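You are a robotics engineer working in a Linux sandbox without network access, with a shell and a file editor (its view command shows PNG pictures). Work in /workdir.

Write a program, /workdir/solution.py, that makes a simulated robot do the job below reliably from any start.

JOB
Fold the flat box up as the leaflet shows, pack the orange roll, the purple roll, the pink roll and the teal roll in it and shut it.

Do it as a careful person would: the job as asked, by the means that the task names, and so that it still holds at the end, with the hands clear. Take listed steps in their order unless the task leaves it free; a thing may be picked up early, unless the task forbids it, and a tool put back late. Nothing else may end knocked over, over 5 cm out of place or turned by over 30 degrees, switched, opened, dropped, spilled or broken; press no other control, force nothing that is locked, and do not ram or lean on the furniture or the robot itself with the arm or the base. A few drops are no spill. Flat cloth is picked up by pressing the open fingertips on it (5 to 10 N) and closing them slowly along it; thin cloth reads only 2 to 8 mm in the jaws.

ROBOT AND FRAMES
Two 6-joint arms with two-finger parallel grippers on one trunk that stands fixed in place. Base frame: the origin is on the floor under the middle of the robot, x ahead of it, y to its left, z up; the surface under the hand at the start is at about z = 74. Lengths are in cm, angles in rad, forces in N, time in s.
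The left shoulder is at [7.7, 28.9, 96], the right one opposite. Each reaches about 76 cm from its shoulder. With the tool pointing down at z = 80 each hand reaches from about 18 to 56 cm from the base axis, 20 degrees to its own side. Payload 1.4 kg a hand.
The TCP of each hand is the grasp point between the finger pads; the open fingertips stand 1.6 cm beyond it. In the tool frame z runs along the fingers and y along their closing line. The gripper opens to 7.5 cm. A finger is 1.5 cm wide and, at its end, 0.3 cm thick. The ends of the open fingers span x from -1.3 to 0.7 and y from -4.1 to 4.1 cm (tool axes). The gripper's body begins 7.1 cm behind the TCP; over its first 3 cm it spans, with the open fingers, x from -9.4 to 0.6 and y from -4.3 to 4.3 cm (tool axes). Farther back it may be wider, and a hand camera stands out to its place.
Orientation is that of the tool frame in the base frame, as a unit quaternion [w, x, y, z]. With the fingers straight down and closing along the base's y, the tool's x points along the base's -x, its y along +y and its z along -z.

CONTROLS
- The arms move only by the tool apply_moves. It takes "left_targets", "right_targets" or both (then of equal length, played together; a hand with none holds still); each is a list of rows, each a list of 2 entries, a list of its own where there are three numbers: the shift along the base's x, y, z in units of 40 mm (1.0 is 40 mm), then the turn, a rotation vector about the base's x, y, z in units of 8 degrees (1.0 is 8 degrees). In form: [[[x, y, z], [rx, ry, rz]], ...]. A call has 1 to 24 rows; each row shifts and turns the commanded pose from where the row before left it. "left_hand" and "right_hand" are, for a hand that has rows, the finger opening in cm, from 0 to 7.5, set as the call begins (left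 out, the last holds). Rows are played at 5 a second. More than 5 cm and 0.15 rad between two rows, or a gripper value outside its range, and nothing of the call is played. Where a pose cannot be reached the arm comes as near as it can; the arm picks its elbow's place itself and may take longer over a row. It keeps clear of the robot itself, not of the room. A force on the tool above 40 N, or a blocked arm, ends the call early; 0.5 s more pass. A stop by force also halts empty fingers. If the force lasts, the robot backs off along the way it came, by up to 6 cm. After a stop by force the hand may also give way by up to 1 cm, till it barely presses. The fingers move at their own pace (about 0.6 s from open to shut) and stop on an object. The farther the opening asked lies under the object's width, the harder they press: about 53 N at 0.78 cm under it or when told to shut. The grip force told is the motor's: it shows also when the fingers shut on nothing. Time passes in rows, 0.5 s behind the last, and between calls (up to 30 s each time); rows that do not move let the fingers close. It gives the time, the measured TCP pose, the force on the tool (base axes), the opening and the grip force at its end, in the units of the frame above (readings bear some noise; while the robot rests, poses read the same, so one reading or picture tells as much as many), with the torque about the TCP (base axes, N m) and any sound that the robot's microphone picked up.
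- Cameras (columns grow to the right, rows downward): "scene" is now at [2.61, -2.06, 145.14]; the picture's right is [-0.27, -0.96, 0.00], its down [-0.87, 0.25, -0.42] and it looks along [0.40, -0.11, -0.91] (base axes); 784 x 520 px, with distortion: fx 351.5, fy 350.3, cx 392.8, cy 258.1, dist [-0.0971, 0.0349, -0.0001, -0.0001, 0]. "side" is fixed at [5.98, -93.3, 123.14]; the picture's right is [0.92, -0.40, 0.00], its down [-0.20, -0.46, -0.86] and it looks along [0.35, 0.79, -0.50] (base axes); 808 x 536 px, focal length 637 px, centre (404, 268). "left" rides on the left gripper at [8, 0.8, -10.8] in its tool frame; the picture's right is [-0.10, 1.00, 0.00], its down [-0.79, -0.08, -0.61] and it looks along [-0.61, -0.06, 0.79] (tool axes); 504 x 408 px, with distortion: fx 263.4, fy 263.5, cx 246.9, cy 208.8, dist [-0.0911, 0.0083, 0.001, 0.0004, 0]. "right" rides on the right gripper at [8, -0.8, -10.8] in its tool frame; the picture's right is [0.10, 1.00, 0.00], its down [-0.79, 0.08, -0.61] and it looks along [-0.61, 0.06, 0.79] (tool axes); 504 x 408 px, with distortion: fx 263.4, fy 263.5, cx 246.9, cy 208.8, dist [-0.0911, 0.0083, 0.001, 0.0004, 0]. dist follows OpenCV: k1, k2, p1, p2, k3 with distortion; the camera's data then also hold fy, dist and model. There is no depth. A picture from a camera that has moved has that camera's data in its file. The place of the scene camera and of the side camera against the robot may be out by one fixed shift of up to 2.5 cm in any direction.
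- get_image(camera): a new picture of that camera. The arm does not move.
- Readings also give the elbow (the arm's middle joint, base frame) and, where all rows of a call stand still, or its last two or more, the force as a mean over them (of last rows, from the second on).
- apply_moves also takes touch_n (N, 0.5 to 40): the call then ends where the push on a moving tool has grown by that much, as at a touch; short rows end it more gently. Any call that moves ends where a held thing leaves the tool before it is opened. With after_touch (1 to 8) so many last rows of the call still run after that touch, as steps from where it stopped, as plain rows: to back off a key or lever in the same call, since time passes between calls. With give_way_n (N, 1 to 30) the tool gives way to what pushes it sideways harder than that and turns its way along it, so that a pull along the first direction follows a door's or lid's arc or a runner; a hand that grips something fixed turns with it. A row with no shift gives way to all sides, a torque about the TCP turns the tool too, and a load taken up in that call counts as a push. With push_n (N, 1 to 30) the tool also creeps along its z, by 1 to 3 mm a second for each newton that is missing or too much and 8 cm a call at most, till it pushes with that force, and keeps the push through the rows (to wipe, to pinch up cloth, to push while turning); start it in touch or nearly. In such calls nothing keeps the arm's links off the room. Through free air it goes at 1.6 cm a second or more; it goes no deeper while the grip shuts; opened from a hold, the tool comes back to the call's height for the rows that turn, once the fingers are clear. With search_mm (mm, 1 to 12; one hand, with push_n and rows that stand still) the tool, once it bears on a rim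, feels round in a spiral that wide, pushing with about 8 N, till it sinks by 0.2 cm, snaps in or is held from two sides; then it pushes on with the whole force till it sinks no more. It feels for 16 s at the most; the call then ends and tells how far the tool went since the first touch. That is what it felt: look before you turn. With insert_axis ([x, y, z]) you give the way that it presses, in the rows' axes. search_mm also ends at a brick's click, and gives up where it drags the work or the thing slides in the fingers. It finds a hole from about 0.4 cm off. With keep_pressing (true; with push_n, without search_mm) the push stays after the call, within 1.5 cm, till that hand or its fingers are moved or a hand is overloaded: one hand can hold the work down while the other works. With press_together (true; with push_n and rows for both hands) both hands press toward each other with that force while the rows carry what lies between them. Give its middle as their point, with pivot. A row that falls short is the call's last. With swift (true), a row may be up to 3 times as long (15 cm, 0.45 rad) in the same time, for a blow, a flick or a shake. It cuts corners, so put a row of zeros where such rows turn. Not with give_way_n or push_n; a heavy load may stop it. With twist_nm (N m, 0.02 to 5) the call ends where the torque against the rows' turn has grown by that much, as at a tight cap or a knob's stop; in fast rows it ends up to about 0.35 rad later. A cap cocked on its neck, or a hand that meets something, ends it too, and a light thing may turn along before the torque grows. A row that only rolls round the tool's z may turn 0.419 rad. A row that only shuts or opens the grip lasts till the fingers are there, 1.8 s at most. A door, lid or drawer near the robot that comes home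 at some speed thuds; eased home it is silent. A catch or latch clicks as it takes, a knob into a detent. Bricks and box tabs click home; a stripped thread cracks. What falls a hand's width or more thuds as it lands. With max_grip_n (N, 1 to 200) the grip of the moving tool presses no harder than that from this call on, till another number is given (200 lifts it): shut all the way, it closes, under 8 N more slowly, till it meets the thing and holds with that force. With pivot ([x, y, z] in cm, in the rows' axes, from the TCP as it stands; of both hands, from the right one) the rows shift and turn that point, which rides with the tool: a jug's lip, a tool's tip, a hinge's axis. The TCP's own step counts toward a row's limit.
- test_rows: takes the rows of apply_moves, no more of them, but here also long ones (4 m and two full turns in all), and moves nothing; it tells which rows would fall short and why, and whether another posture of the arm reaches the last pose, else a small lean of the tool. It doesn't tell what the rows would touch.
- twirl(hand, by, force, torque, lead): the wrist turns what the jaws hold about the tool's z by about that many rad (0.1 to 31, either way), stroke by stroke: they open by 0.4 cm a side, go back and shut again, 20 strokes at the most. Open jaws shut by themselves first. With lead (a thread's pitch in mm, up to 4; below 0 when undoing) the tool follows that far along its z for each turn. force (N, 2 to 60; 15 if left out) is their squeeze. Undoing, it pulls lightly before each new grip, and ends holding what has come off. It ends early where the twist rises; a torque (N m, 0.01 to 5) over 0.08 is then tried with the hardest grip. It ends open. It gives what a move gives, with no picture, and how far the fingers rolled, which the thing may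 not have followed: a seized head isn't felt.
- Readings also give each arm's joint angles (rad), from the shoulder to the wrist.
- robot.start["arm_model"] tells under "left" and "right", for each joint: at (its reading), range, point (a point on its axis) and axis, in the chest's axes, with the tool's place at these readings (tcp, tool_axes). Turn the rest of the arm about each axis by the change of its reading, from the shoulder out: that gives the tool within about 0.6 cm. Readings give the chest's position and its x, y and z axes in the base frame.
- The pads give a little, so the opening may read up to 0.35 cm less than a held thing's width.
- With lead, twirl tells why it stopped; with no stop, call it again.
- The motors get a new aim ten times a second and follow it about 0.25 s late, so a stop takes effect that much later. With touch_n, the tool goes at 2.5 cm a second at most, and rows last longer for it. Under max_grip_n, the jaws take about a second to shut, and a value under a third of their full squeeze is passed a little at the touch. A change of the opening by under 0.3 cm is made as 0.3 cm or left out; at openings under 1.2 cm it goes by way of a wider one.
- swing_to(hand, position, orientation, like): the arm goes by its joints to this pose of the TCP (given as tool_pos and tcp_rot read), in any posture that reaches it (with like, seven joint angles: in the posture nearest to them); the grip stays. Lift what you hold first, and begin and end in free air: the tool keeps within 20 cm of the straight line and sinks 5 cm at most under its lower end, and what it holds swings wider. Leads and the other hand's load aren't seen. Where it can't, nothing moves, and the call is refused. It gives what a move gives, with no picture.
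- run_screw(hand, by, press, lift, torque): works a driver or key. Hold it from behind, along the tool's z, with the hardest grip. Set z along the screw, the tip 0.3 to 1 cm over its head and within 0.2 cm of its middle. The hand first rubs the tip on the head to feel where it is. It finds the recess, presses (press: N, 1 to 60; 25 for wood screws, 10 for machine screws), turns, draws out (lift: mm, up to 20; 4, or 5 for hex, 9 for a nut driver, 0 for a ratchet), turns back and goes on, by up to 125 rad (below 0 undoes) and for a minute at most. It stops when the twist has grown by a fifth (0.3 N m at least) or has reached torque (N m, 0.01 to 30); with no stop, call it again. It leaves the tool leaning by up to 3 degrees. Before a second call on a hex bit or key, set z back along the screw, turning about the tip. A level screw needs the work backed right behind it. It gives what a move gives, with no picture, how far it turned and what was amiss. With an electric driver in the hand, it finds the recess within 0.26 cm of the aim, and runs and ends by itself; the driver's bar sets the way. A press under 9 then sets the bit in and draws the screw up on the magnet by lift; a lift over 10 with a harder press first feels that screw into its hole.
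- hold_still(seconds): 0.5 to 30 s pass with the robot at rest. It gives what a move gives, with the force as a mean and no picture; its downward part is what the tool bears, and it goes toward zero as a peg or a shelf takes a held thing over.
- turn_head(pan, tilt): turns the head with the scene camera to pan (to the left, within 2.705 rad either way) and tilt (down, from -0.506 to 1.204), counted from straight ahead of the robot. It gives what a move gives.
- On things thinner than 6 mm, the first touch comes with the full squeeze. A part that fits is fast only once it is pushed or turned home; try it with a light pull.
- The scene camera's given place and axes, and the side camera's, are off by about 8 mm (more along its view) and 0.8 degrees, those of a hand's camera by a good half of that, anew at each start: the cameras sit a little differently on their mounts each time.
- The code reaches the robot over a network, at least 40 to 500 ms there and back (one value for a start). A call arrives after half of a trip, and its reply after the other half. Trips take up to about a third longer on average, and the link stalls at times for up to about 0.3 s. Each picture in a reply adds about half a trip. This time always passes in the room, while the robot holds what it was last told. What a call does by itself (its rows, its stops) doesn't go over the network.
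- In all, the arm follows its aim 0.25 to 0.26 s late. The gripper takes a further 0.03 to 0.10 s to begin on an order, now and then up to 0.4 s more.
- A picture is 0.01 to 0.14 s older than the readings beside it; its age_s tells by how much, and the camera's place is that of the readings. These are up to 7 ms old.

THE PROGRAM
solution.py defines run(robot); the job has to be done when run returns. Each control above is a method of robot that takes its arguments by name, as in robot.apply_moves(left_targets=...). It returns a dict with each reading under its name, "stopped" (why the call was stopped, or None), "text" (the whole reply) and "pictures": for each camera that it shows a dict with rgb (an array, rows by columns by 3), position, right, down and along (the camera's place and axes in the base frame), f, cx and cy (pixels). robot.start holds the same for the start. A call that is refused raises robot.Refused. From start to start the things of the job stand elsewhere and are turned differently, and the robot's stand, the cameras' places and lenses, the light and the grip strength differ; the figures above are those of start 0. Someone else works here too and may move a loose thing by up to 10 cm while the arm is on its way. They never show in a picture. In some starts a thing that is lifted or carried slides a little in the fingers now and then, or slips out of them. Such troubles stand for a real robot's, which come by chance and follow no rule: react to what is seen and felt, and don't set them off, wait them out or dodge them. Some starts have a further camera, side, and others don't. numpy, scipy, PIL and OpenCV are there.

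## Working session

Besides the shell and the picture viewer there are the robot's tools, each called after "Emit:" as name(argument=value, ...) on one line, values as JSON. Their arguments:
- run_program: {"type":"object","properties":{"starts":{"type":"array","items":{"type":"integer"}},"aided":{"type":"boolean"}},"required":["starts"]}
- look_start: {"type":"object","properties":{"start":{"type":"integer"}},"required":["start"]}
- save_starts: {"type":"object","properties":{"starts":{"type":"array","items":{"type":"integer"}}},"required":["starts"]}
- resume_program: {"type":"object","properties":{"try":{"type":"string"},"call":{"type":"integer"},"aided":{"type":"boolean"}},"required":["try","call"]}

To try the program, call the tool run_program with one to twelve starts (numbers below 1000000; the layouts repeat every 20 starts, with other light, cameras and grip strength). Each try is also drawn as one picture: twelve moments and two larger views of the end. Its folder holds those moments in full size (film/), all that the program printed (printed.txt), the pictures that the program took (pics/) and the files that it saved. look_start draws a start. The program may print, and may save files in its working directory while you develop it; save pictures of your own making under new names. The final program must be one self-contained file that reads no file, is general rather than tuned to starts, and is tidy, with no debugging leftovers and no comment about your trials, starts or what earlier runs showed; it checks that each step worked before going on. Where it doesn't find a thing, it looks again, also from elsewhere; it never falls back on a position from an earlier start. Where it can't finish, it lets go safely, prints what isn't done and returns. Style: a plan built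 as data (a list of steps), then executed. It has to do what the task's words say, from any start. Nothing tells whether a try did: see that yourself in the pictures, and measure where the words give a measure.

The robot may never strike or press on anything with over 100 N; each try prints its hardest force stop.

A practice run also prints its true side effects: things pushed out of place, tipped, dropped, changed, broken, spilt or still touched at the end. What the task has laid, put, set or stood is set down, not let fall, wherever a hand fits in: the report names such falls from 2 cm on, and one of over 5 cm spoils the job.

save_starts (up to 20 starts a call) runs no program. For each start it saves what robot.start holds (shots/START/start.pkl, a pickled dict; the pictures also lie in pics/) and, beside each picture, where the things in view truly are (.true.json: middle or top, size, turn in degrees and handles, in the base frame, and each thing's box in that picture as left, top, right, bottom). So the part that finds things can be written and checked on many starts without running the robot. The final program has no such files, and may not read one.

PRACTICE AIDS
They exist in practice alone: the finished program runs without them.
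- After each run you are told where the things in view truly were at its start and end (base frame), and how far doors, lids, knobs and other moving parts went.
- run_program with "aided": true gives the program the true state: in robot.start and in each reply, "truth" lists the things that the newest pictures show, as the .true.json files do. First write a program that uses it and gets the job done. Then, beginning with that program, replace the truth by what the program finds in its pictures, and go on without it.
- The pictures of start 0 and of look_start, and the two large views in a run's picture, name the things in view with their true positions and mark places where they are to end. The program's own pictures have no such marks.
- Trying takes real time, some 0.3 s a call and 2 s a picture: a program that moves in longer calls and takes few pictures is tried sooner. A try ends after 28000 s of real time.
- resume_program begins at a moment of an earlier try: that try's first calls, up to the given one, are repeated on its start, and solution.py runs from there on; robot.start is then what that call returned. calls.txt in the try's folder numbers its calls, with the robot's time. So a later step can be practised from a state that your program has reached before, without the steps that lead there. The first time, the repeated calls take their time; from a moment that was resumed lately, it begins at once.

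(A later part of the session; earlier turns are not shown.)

View /workdir/v/m.png

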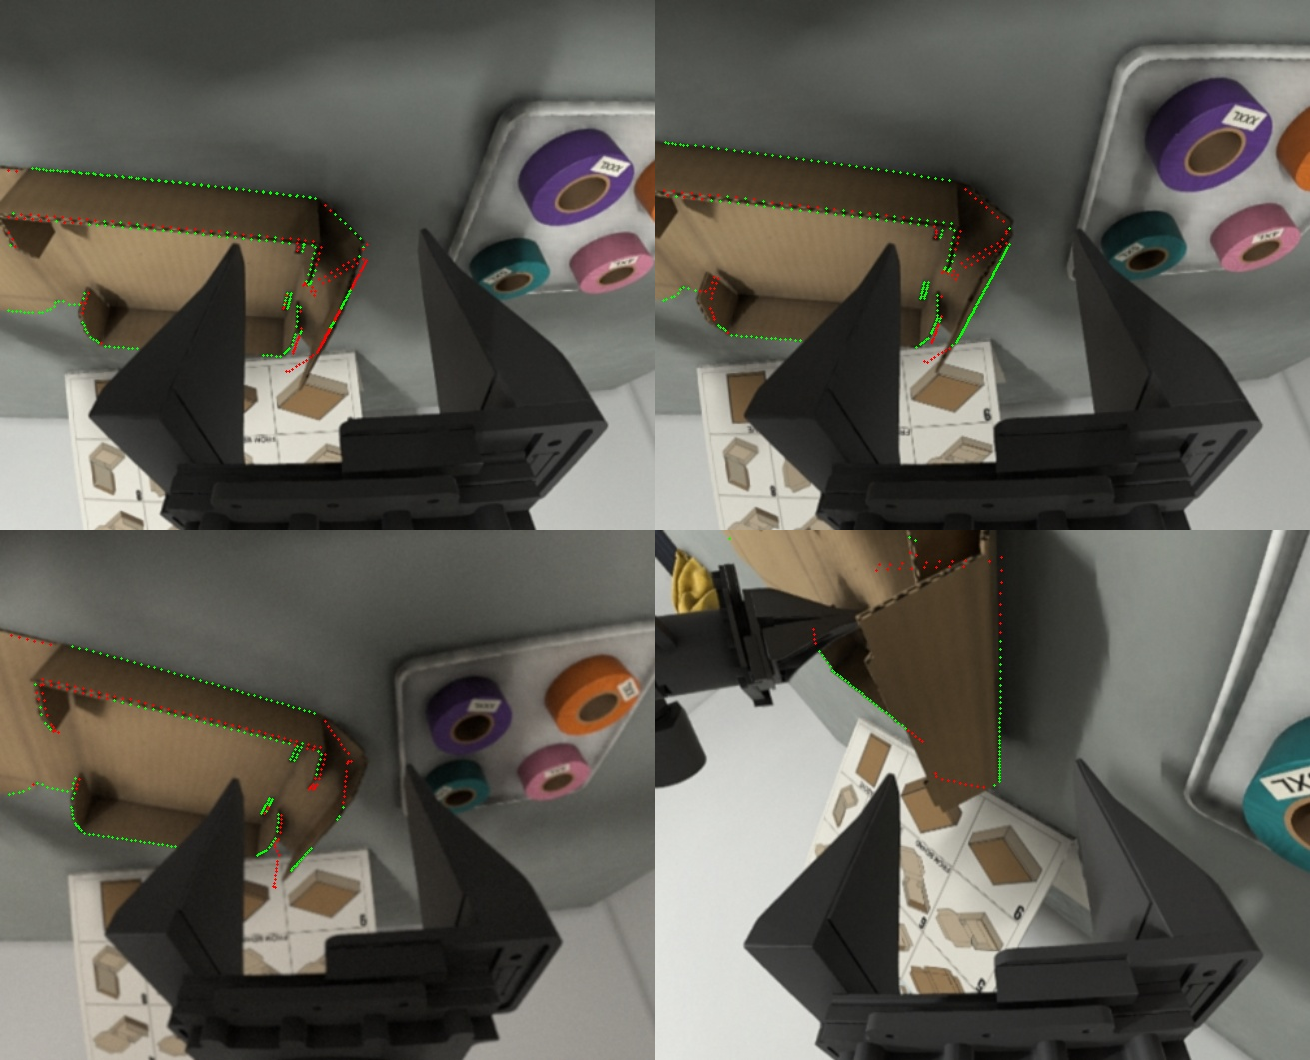

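```bash
cd /workdir && wc -l src/*.py && cat src/c_robot.py
```

```text
   287 src/a_geom.py
   241 src/b_vision.py
    78 src/b_where.py
   381 src/c_robot.py
    43 src/d_fold.py
   329 src/e_roll.py
   135 src/f_twist.py
   217 src/g_front.py
   104 src/g_pack.py
   226 src/h_lid.py
   136 src/i_slide.py
   291 src/j_plan.py
  2468 total


# ---------------------------------------------------------------- moving the arms

STIFFNESS = vec(8000, 8000, 8000, 1000, 1000, 1000)        # of the motors, N cm / rad
FLEX = vec(2, 2, 3, 10, 10, 10) * 1e-5                     # of what the motors do not read, rad / N cm
STICTION = vec(.005, -.003, .016, .0115, .014, .012)       # how far friction lets a joint trail, rad
STICTION_BY_REACH = vec(0, .00065, 0, 0, 0, 0)             # more of it for each cm that the wrist is out
MOST_GIVE, MOST_LEAD = .42, 12                              # an arm that trails by much more counts as blocked, rad and cm
SAG = vec(0, .0025, .005, 0, 0, 0)
PLATFORM = vec(-40, -42, 79), vec(16.6, 42, 86)             # corners of the plate that carries the arms
LEFTMOST = 48                                              # the arms keep to the right of this
TRAY_REACH, TRAY_TOP = 6.4, TABLE + 1.2                    # how far the tray may reach round each roll on it
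SURE_TABLE = 25                                            # the table's edge may be hidden; it is nearer than this
PARKED = {"left": vec(.2, -.3, .4, .9, 0, 0), "right": vec(-1, -.3, .4, .9, 0, 0)}
ERRORS = {"left": slice(3, 9), "right": slice(9, 15), "scene": slice(15, 21)}


class Stopped(Failed):
    """The robot ended a move early."""


def wrench(force, lever=(0, 0, 0)):
    """A force that acts at lever from the TCP."""
    return np.r_[force, np.cross(lever, force)]


def block_distance(points, low, high):
    return np.linalg.norm(np.maximum(np.maximum(low - points, points - high), 0), axis=-1)


def cylinder_distance(points, middle, radius, top):
    out = np.linalg.norm(points[..., :2] - middle, axis=-1) - radius
    return np.hypot(np.maximum(out, 0), np.maximum(points[..., 2] - top, 0))


def leaflet_distance(points, foot, facing):
    offsets = points - foot
    beyond = [offsets @ (cos(30) * facing + sin(30) * UP), np.abs(offsets @ np.cross(UP, facing)) - 23, offsets[..., 2] - 32]
    return np.linalg.norm(np.maximum(beyond, 0), axis=0)


class Arm(Linkage):
    """One arm. Its true joints are the read ones plus an offset that the hand camera measures."""

    def __init__(self, name, start):
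        points = np.array(start["arm_model"][name]["point"]) @ np.array(start["chest axes"]) + start["chest position"]
        super().__init__(vec(*points[0, :2], points[1, 2]))
        self.name = name
        self.offset = np.zeros(6)
        self.mounts = []
        self.unsure = False
        self.read(start)
        self.accept()
        (p, R), view = self.reading, View(start["pictures"][name])
        self.camera = R.T @ (view.eye - p), R.T @ view.R
        self.first_view = view

    def read(self, reply):
        w, *xyz = reply[self.name + "_tcp_rot"]
        self.reading = vec(*reply[self.name + "_tool_pos"]), Rotation.from_quat([*xyz, w]).as_matrix()
        self.felt = vec(*reply[self.name + "_force"], *np.multiply(reply[self.name + "_torque"], 100))
        self.opening = reply[self.name + "_opening"]
        self.squeeze = reply[self.name + "_finger_force"]

    def accept(self):
        """Take the measured pose as the commanded one, as the robot does after a stop."""
        self.told = self.reading
        self.aim = self.joints(*self.reading)
        self.slack, self.trim, self.load = np.zeros((3, 6))

    @property
    def q(self):
        q = self.joints(*self.reading) + self.offset
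        torque = self.jacobian(q).T @ self.felt
        friction = 1.15 * self.stiction(q) * STIFFNESS
        return q + FLEX * (torque - np.clip(torque, -friction, friction))

    @property
    def now(self):
        return self.pose(self.q)

    @property
    def goal(self):
        return self.aim + self.offset

    def lens(self, pose):
        """The hand camera as it would be with the open hand at a pose."""
        lens = copy.copy(self.first_view)
        lens.eye, lens.R = pose[0] + pose[1] @ self.camera[0], pose[1] @ self.camera[1]
        lens.cover(*(part[:-4] for part in self.balls(self.joints(*pose), WIDE)))
        return lens

    def pinches(self):
        return .08 < self.opening < .9

    def stiction(self, q):
        return STICTION + STICTION_BY_REACH * max(np.linalg.norm((self.frames(q)[0][4] - self.base)[:2]), 8)

    def margin(self, q, spare=STRETCHED):
        """How far joints are from their limits; negative where they cannot be reached."""
        q = q - self.offset
        return np.minimum(q - LOWEST - spare, HIGHEST - q).min(-1)

    def raised(self, q, by):
        """Joints that have the hand higher up, its fingers swung outward where the reach asks for it."""
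        p, R = self.pose(q)
        options = [self.joints(p + UP * by, turn(np.cross(p - self.base, UP) / 45, lean) @ R) for lean in (0, 6, 15, 30, 50)]
        return next((o for o in options if self.margin(o) > .02), q)

    def give(self, q, load):
        """How far the joints yield to a load that the hand exerts."""
        places, axes, p, _ = self.frames(q)
        return (np.cross(axes, p[..., None, :] - places) @ load[:3] + axes @ load[3:]) * (1 / STIFFNESS + FLEX)

    def lead(self, q, load):
        """How far the hand has to be sent beyond its place to exert a load."""
        return np.linalg.norm(self.jacobian(q)[:3] @ self.give(q, load))

    def command(self, q, load):
        """The pose to command so that the arm, for all its friction, gets to joints q and exerts load there."""
        aim = q - self.offset
        self.slack = np.clip(self.slack + 400 * (aim - self.aim), -1, 1)
        self.aim, self.load = aim, load
        lead = self.give(q, load) + self.slack * self.stiction(q)
        lead /= max(1, np.abs(lead).max() / MOST_GIVE, np.linalg.norm(self.jacobian(q)[:3] @ lead) / MOST_LEAD)
        ahead = aim + lead - SAG + self.trim
        self.told = self.pose(np.clip(ahead, LOWEST + .004, HIGHEST - .004))
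        return self.told


class Robot:
    """The two arms, and what is known of the things round them."""

    def __init__(self, api):
        self.api = api
        self.arms = {name: Arm(name, api.start) for name in HANDS}
        self.box = None
        self.found_at = 0
        self.leaflet = None
        self.bracing = None
        self.carrying = None
        self.rolls = {}
        self.tray = []
        self.packed = set()
        self.clicks = 0
        self.scene_error = np.zeros(6)
        self.doubt = np.diag(np.r_[np.zeros(15), 1.5, 1.5, 1.5, .012, .012, .012] ** 2)
        for name, arm in self.arms.items():
            J = arm.jacobian(arm.q)[:3]
            self.doubt[ERRORS[name], ERRORS[name]] = np.linalg.inv(np.diag(np.radians([1.5, 3, 3, 4, 2.5, 2.5]) ** -2) + J.T @ J)

    def take(self, reply):
        for arm in self.arms.values():
            arm.read(reply)
        self.clicks += str(reply.get("heard")).count("click")
        return reply

    def play(self, paths, grips=None, loads=None, squeeze=None, wait=0, again=2):
        """Play joint paths, one row a point. A hand's load grows to the given one over the first rows."""
        count = max(map(len, paths.values())) + wait
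        poses = {}
        for name, path in paths.items():
            arm = self.arms[name]
            if arm.margin(np.array(path), 0).min() < -.05:
                raise Failed(f"the {name} arm cannot reach there")
        for name, path in paths.items():
            arm = self.arms[name]
            before, after = arm.load, (loads or {}).get(name, np.zeros(6))
            shares = np.minimum(1, np.arange(1, count + 1) / min(4, count))[:, None]
            ramp = after if np.ndim(after) == 2 else before + (after - before) * shares
            poses[name] = [arm.told] + [arm.command(path[min(i, len(path) - 1)], ramp[min(i, len(ramp) - 1)])
                                        for i in range(count)]
        rows = {name: [] for name in paths}
        for i in range(count):
            steps = {name: (p[i + 1][0] - p[i][0], rotation_vector(p[i + 1][1] @ p[i][1].T)) for name, p in poses.items()}
            parts = 1 + int(max(max(np.linalg.norm(a) / 4.5, np.linalg.norm(b) / .14) for a, b in steps.values()))
            for name, (a, b) in steps.items():
                rows[name] += [[list(a / 4 / parts), list(np.degrees(b) / 8 / parts)]] * parts
        options = {name + "_hand": float(np.clip(width, 0, 7.5)) for name, width in (grips or {}).items()}
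        if squeeze:
            options["max_grip_n"] = squeeze
        beyond = max(np.linalg.norm(arm.told[0] - arm.pose(arm.aim)[0]) for arm in map(self.arms.get, paths))
        size = 24 if beyond < 7.5 else 2
        for i in range(0, max(map(len, rows.values())), size):
            reply = self.take(self.api.apply_moves(**{n + "_targets": r[i:i + size] for n, r in rows.items()}, **options))
            options = {}
            trouble = reply["stopped"] or next((f"{k}: {v}" for k, v in reply.items() if "out of reach" in k), None)
            if trouble:
                break
        else:
            return reply
        jolt = "force on the tool" in trouble and all(np.linalg.norm(self.arms[name].felt[:3]) < 12 for name in paths)
        self.recover(trouble, bool(reply["stopped"]), paths)
        if not again or not (jolt or "left the tool" in trouble):
            raise Stopped(trouble)
        rest = {name: path[np.abs(np.array(path) - self.arms[name].q).sum(1).argmin():] for name, path in paths.items()}
        return self.play(rest, grips, loads, squeeze, wait, again - 1)

    def recover(self, trouble, both, paths):
        """Take up the commands again after a stop, and with them the press of a hand that held the box."""
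        holder = self.bracing if both and self.bracing and self.bracing.name not in paths else None
        hold = holder and (holder.goal, holder.load)
        for name, arm in self.arms.items():
            if both or name in paths or name in trouble:
                arm.accept()
                arm.unsure |= "reach" in trouble
        for share in (.5, 1) if holder else ():
            self.play({holder.name: [hold[0]]}, loads={holder.name: share * hold[1]}, wait=2)

    def move(self, arm, *poses, step=1.5, swing=5, grip=None, load=None, **options):
        """Move one hand through poses on straight lines, by step cm or swing degrees a row at most."""
        path, last = [], arm.pose(arm.goal)
        for pose in poses or [last]:
            angle = np.degrees(np.linalg.norm(rotation_vector(pose[1] @ last[1].T)))
            count = max(1, int(np.ceil(max(np.linalg.norm(pose[0] - last[0]) / step, angle / swing))))
            path += [arm.joints(*between(last, pose, (i + 1) / count)) for i in range(count)]
            last = pose
        return self.play({arm.name: path}, None if grip is None else {arm.name: grip},
                         None if load is None else {arm.name: load}, **options)

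    def settle(self, arm, within=.12, tries=4, most=.03):
        """Trim the command until the hand is where it was sent."""
        for _ in range(tries):
            error = arm.goal - arm.q
            effects = arm.jacobian(arm.q, arm.now[0] + TIP * arm.now[1][:, 2]) * error * vec(1, 1, 1, 8, 8, 8)[:, None]
            if np.linalg.norm(effects.sum(1)) < within:
                return
            wrong = np.linalg.norm(effects, axis=0) > within / 2
            arm.trim = np.clip(arm.trim + error * (wrong & (arm.slack * np.sign(error) > .9)), -most, most)
            arm.slack = np.where(wrong, np.sign(error), arm.slack)
            self.move(arm, load=arm.load, wait=1)

    def land(self, arm, pose, gap=.6):
        """Lower the hand in short steps until it touches; how much higher than pose it does."""
        self.move(arm, lifted(pose, gap), step=.5, wait=1)
        for height in np.arange(gap, -2.5, -.3):
            p, R = arm.now
            above = (p - pose[0] + TIP * (R - pose[1])[:, 2])[2]
            if arm.felt[2] > 5.5 or above > height + .85:
                return above
            self.move(arm, lifted(pose, height - .3), wait=1)
        raise Failed("the fingers found nothing to stand on")

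    def rise(self, arm, by=5):
        self.play({arm.name: [arm.raised(arm.goal, height) for height in np.linspace(0, by, int(by) + 1)[1:]]})

    def other(self, arm):
        return self.arms["left" if arm.name == "right" else "right"]

    def clearance(self, arm, q, opening, box=None, touching=(), other=True, press=0, graze=1):
        """How far the arm stays from everything at joints q. The fingers may be on the panels named in touching."""
        centres, radii = arm.balls(q, opening)
        soft = centres[..., 2:] - TABLE
        if box or self.box:
            soft = np.concatenate([soft, (box or self.box).distances(centres)], -1)
        if touching:
            soft[..., :2 * len(FINGER_BALLS), :] += np.where(np.isin(["base"] + NAMES, ["base", *touching]), np.inf, graze)
        soft = soft.min(-1)
        as_told = arm.balls(q - arm.offset + arm.give(q, wrench(-1.2 * press * UP)), opening)[0]
        gaps = [soft, block_distance(centres, *PLATFORM) - .5, block_distance(as_told, *PLATFORM) - .5]
        own = np.linalg.norm(centres[..., None, :] - centres[..., None, UPPER_BALLS, :], axis=-1).min(-1) - 6.5
        own[..., UPPER_BALLS.start:UPPER_BALLS.stop + 7] = np.inf
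        gaps += [own, LEFTMOST - centres[..., 1]]
        if self.leaflet:
            gaps.append(leaflet_distance(centres, *self.leaflet))
        if "rolls" not in touching:
            gaps += [cylinder_distance(centres, place, TRAY_REACH - .8, TRAY_TOP) for place in self.tray]
        for place in self.rolls.values():
            gaps.append(cylinder_distance(centres, place, ROLL_RADIUS + .8 * ("rolls" not in touching), ROLL_FLOOR + ROLL_HEIGHT))
            gaps[-1][..., :2 * len(FINGER_BALLS)] += np.inf if "rolls" in touching else 0
        if other is not False:
            partner = self.other(arm)
            joints, width = (partner.goal[None], partner.opening) if other is True else (other, WIDE)
            places, sizes = partner.balls(joints, width)
            places, sizes = places.reshape(-1, 3), np.tile(sizes, len(places))
            squares = (centres ** 2).sum(-1)[..., None] + (places ** 2).sum(-1) - 2 * centres @ places.T
            gaps.append((np.sqrt(np.maximum(squares, 0)) - sizes).min(-1) - 2.7)
        return (np.min(gaps, 0) - radii).min(-1)

    def travel(self, arm, pose, grip=None):
        """Go to a pose through free air, round whatever is in the way."""
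        start, end = arm.goal, arm.joints(*pose)
        if arm.margin(end, 0) < -.03:
            raise Failed(f"the {arm.name} arm cannot reach there")
        width = max(arm.opening, grip or 0)

        def line(*stops):
            return np.concatenate([np.linspace(a, b, 2 + int(np.abs((b - a) * vec(55, 45, 40, 30, 28, 22)).max() / 2.5))[1:]
                                   for a, b in zip(stops, stops[1:])])

        raised = arm.raised
        ends = self.clearance(arm, np.array([start, end]), width)
        routes = [()] + [(raised(start, a), raised(end, b)) for a, b in ((4, 4), (9, 9), (3, 14), (14, 3), (18, 18))]
        random = np.random.default_rng(0)
        for _ in range(150):
            via = np.clip(raised((start + end) / 2, 8) + random.normal(0, .4, 6), LOWEST + .1, HIGHEST - .1)
            routes.append((raised(start, random.uniform(0, 14)), via, raised(end, random.uniform(0, 14))))
        best = -np.inf, None
        for route in routes:
            path = line(start, *route, end)
            steps = np.arange(1, len(path) + 1)
            wanted = np.minimum(2.5, np.minimum(ends[0] - .2 + .2 * steps, ends[1] - .4 + .2 * steps[::-1]))
            spare = (self.clearance(arm, path, width) - wanted).min()
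            best = max(best, (spare, path), key=lambda pair: pair[0])
            if spare >= 0:
                break
        if best[0] < -1.5:
            raise Failed(f"no free way for the {arm.name} hand")
        arm.trim = np.zeros(6)
        self.play({arm.name: best[1]}, None if grip is None else {arm.name: grip}, wait=2)
        if arm.unsure:
            *xyz, w = Rotation.from_matrix(arm.told[1]).as_quat()
            self.take(self.api.swing_to(hand=arm.name, position=list(arm.told[0]), orientation=[w, *xyz]))
            arm.unsure = False

    def park(self, arm):
        self.travel(arm, arm.pose(PARKED[arm.name]), WIDE)

    def make_way(self, arm, poses):
        """Park the other hand if it is near any of these poses."""
        partner = self.other(arm)
        q = arm.joints(np.array([p for p, _ in poses]), np.array([R for _, R in poses]))
        centres = [each.balls(joints, WIDE)[0].reshape(-1, 3) for each, joints in ((arm, q), (partner, partner.goal))]
        if np.linalg.norm(centres[0][:, None] - centres[1], axis=-1).min() < 18:
            self.park(partner)

    # ------------------------------------------------------------ looking

    def view(self, camera):
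        """A new picture. A hand camera's pose is corrected by all that is known of its arm."""
        view = View(self.api.get_image(camera=camera)["pictures"][camera])
        if camera in self.arms:
            arm = self.arms[camera]
            place, axes = arm.camera
            arm.reading = placed(view.eye, view.R @ axes.T, place)
            if len(arm.mounts) < 5 and (arm.opening > 5 or not arm.mounts):
                arm.mounts.append(mount_shift(view, arm.reading, arm.opening))
            p, R = arm.now
            view.eye, view.R = p + R @ (place + np.median(arm.mounts, 0)), R @ axes
        else:
            view = view.shifted(self.scene_error)
        balls = [[part[:-4 if name == camera else None] for part in arm.balls(arm.q, arm.opening)]
                 for name, arm in self.arms.items()]
        view.cover(np.vstack([b[0] for b in balls]), np.concatenate([b[1] for b in balls]) + .1)
        view.sort_pixels()
        return view

    def look(self, camera, ranges=None, slid=.6, guesses=None, view=None):
        """Measure the box with a camera, and with it that camera's own errors. Returns the view, placed against the box.

        ranges gives for each crease in doubt the span that its angle may lie in, slid is how far the box may have moved,
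        and guesses are boxes to choose from.
        """
        view, ranges, arm = view or self.view(camera), ranges or {}, self.arms.get(camera)
        tries = []
        for box in guesses or [self.box]:
            link = np.zeros((6, 21))
            link[:, :3] = -np.array([[*X, 0, 0, 0], [*Y, 0, 0, 0], np.radians([*np.cross(UP, view.eye - box.origin), *UP])]).T
            link[:, ERRORS[camera]] = arm.jacobian(arm.q, view.eye) if arm else np.eye(6)
            loose = {name: 3.0 for name in NAMES[1:] if arm and box.angles[name] and name not in ranges}
            for far in (slid, 2.5 + slid):
                doubt = self.doubt + np.diag(np.r_[far, far, 3 * far, np.zeros(18)] ** 2)
                prior = link @ doubt @ link.T + np.diag(vec(.15, .15, .15, .007, .007, .007) ** 2)
                fit = best_fit(view, box, prior, loose, ranges)
                tries.append((fit.score - 8 * (far > slid), box, link, fit, doubt, prior))
                if fit.agree > .8 * fit.count:
                    break
        _, box, link, fit, doubt, prior = max(tries, key=lambda each: each[0])
        looked(self, camera, fit, tries)
        if not fit.good:
            raise Failed("the box is not seen where it should be")
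        gain = doubt @ link.T @ np.linalg.inv(prior)
        change = gain @ fit.change
        self.doubt = doubt - gain @ (prior - fit.spread) @ gain.T
        for name, each in self.arms.items():
            each.offset = each.offset + change[ERRORS[name]]
        self.scene_error = self.scene_error + change[ERRORS["scene"]]
        self.box = Box(box.place + change[:3], {**box.angles, **{name: fit.box.angles[name] for name in ranges}})
        fit.view.eye, fit.view.R = carried((fit.view.eye, fit.view.R), box, self.box, "base")
        return fit.view
```

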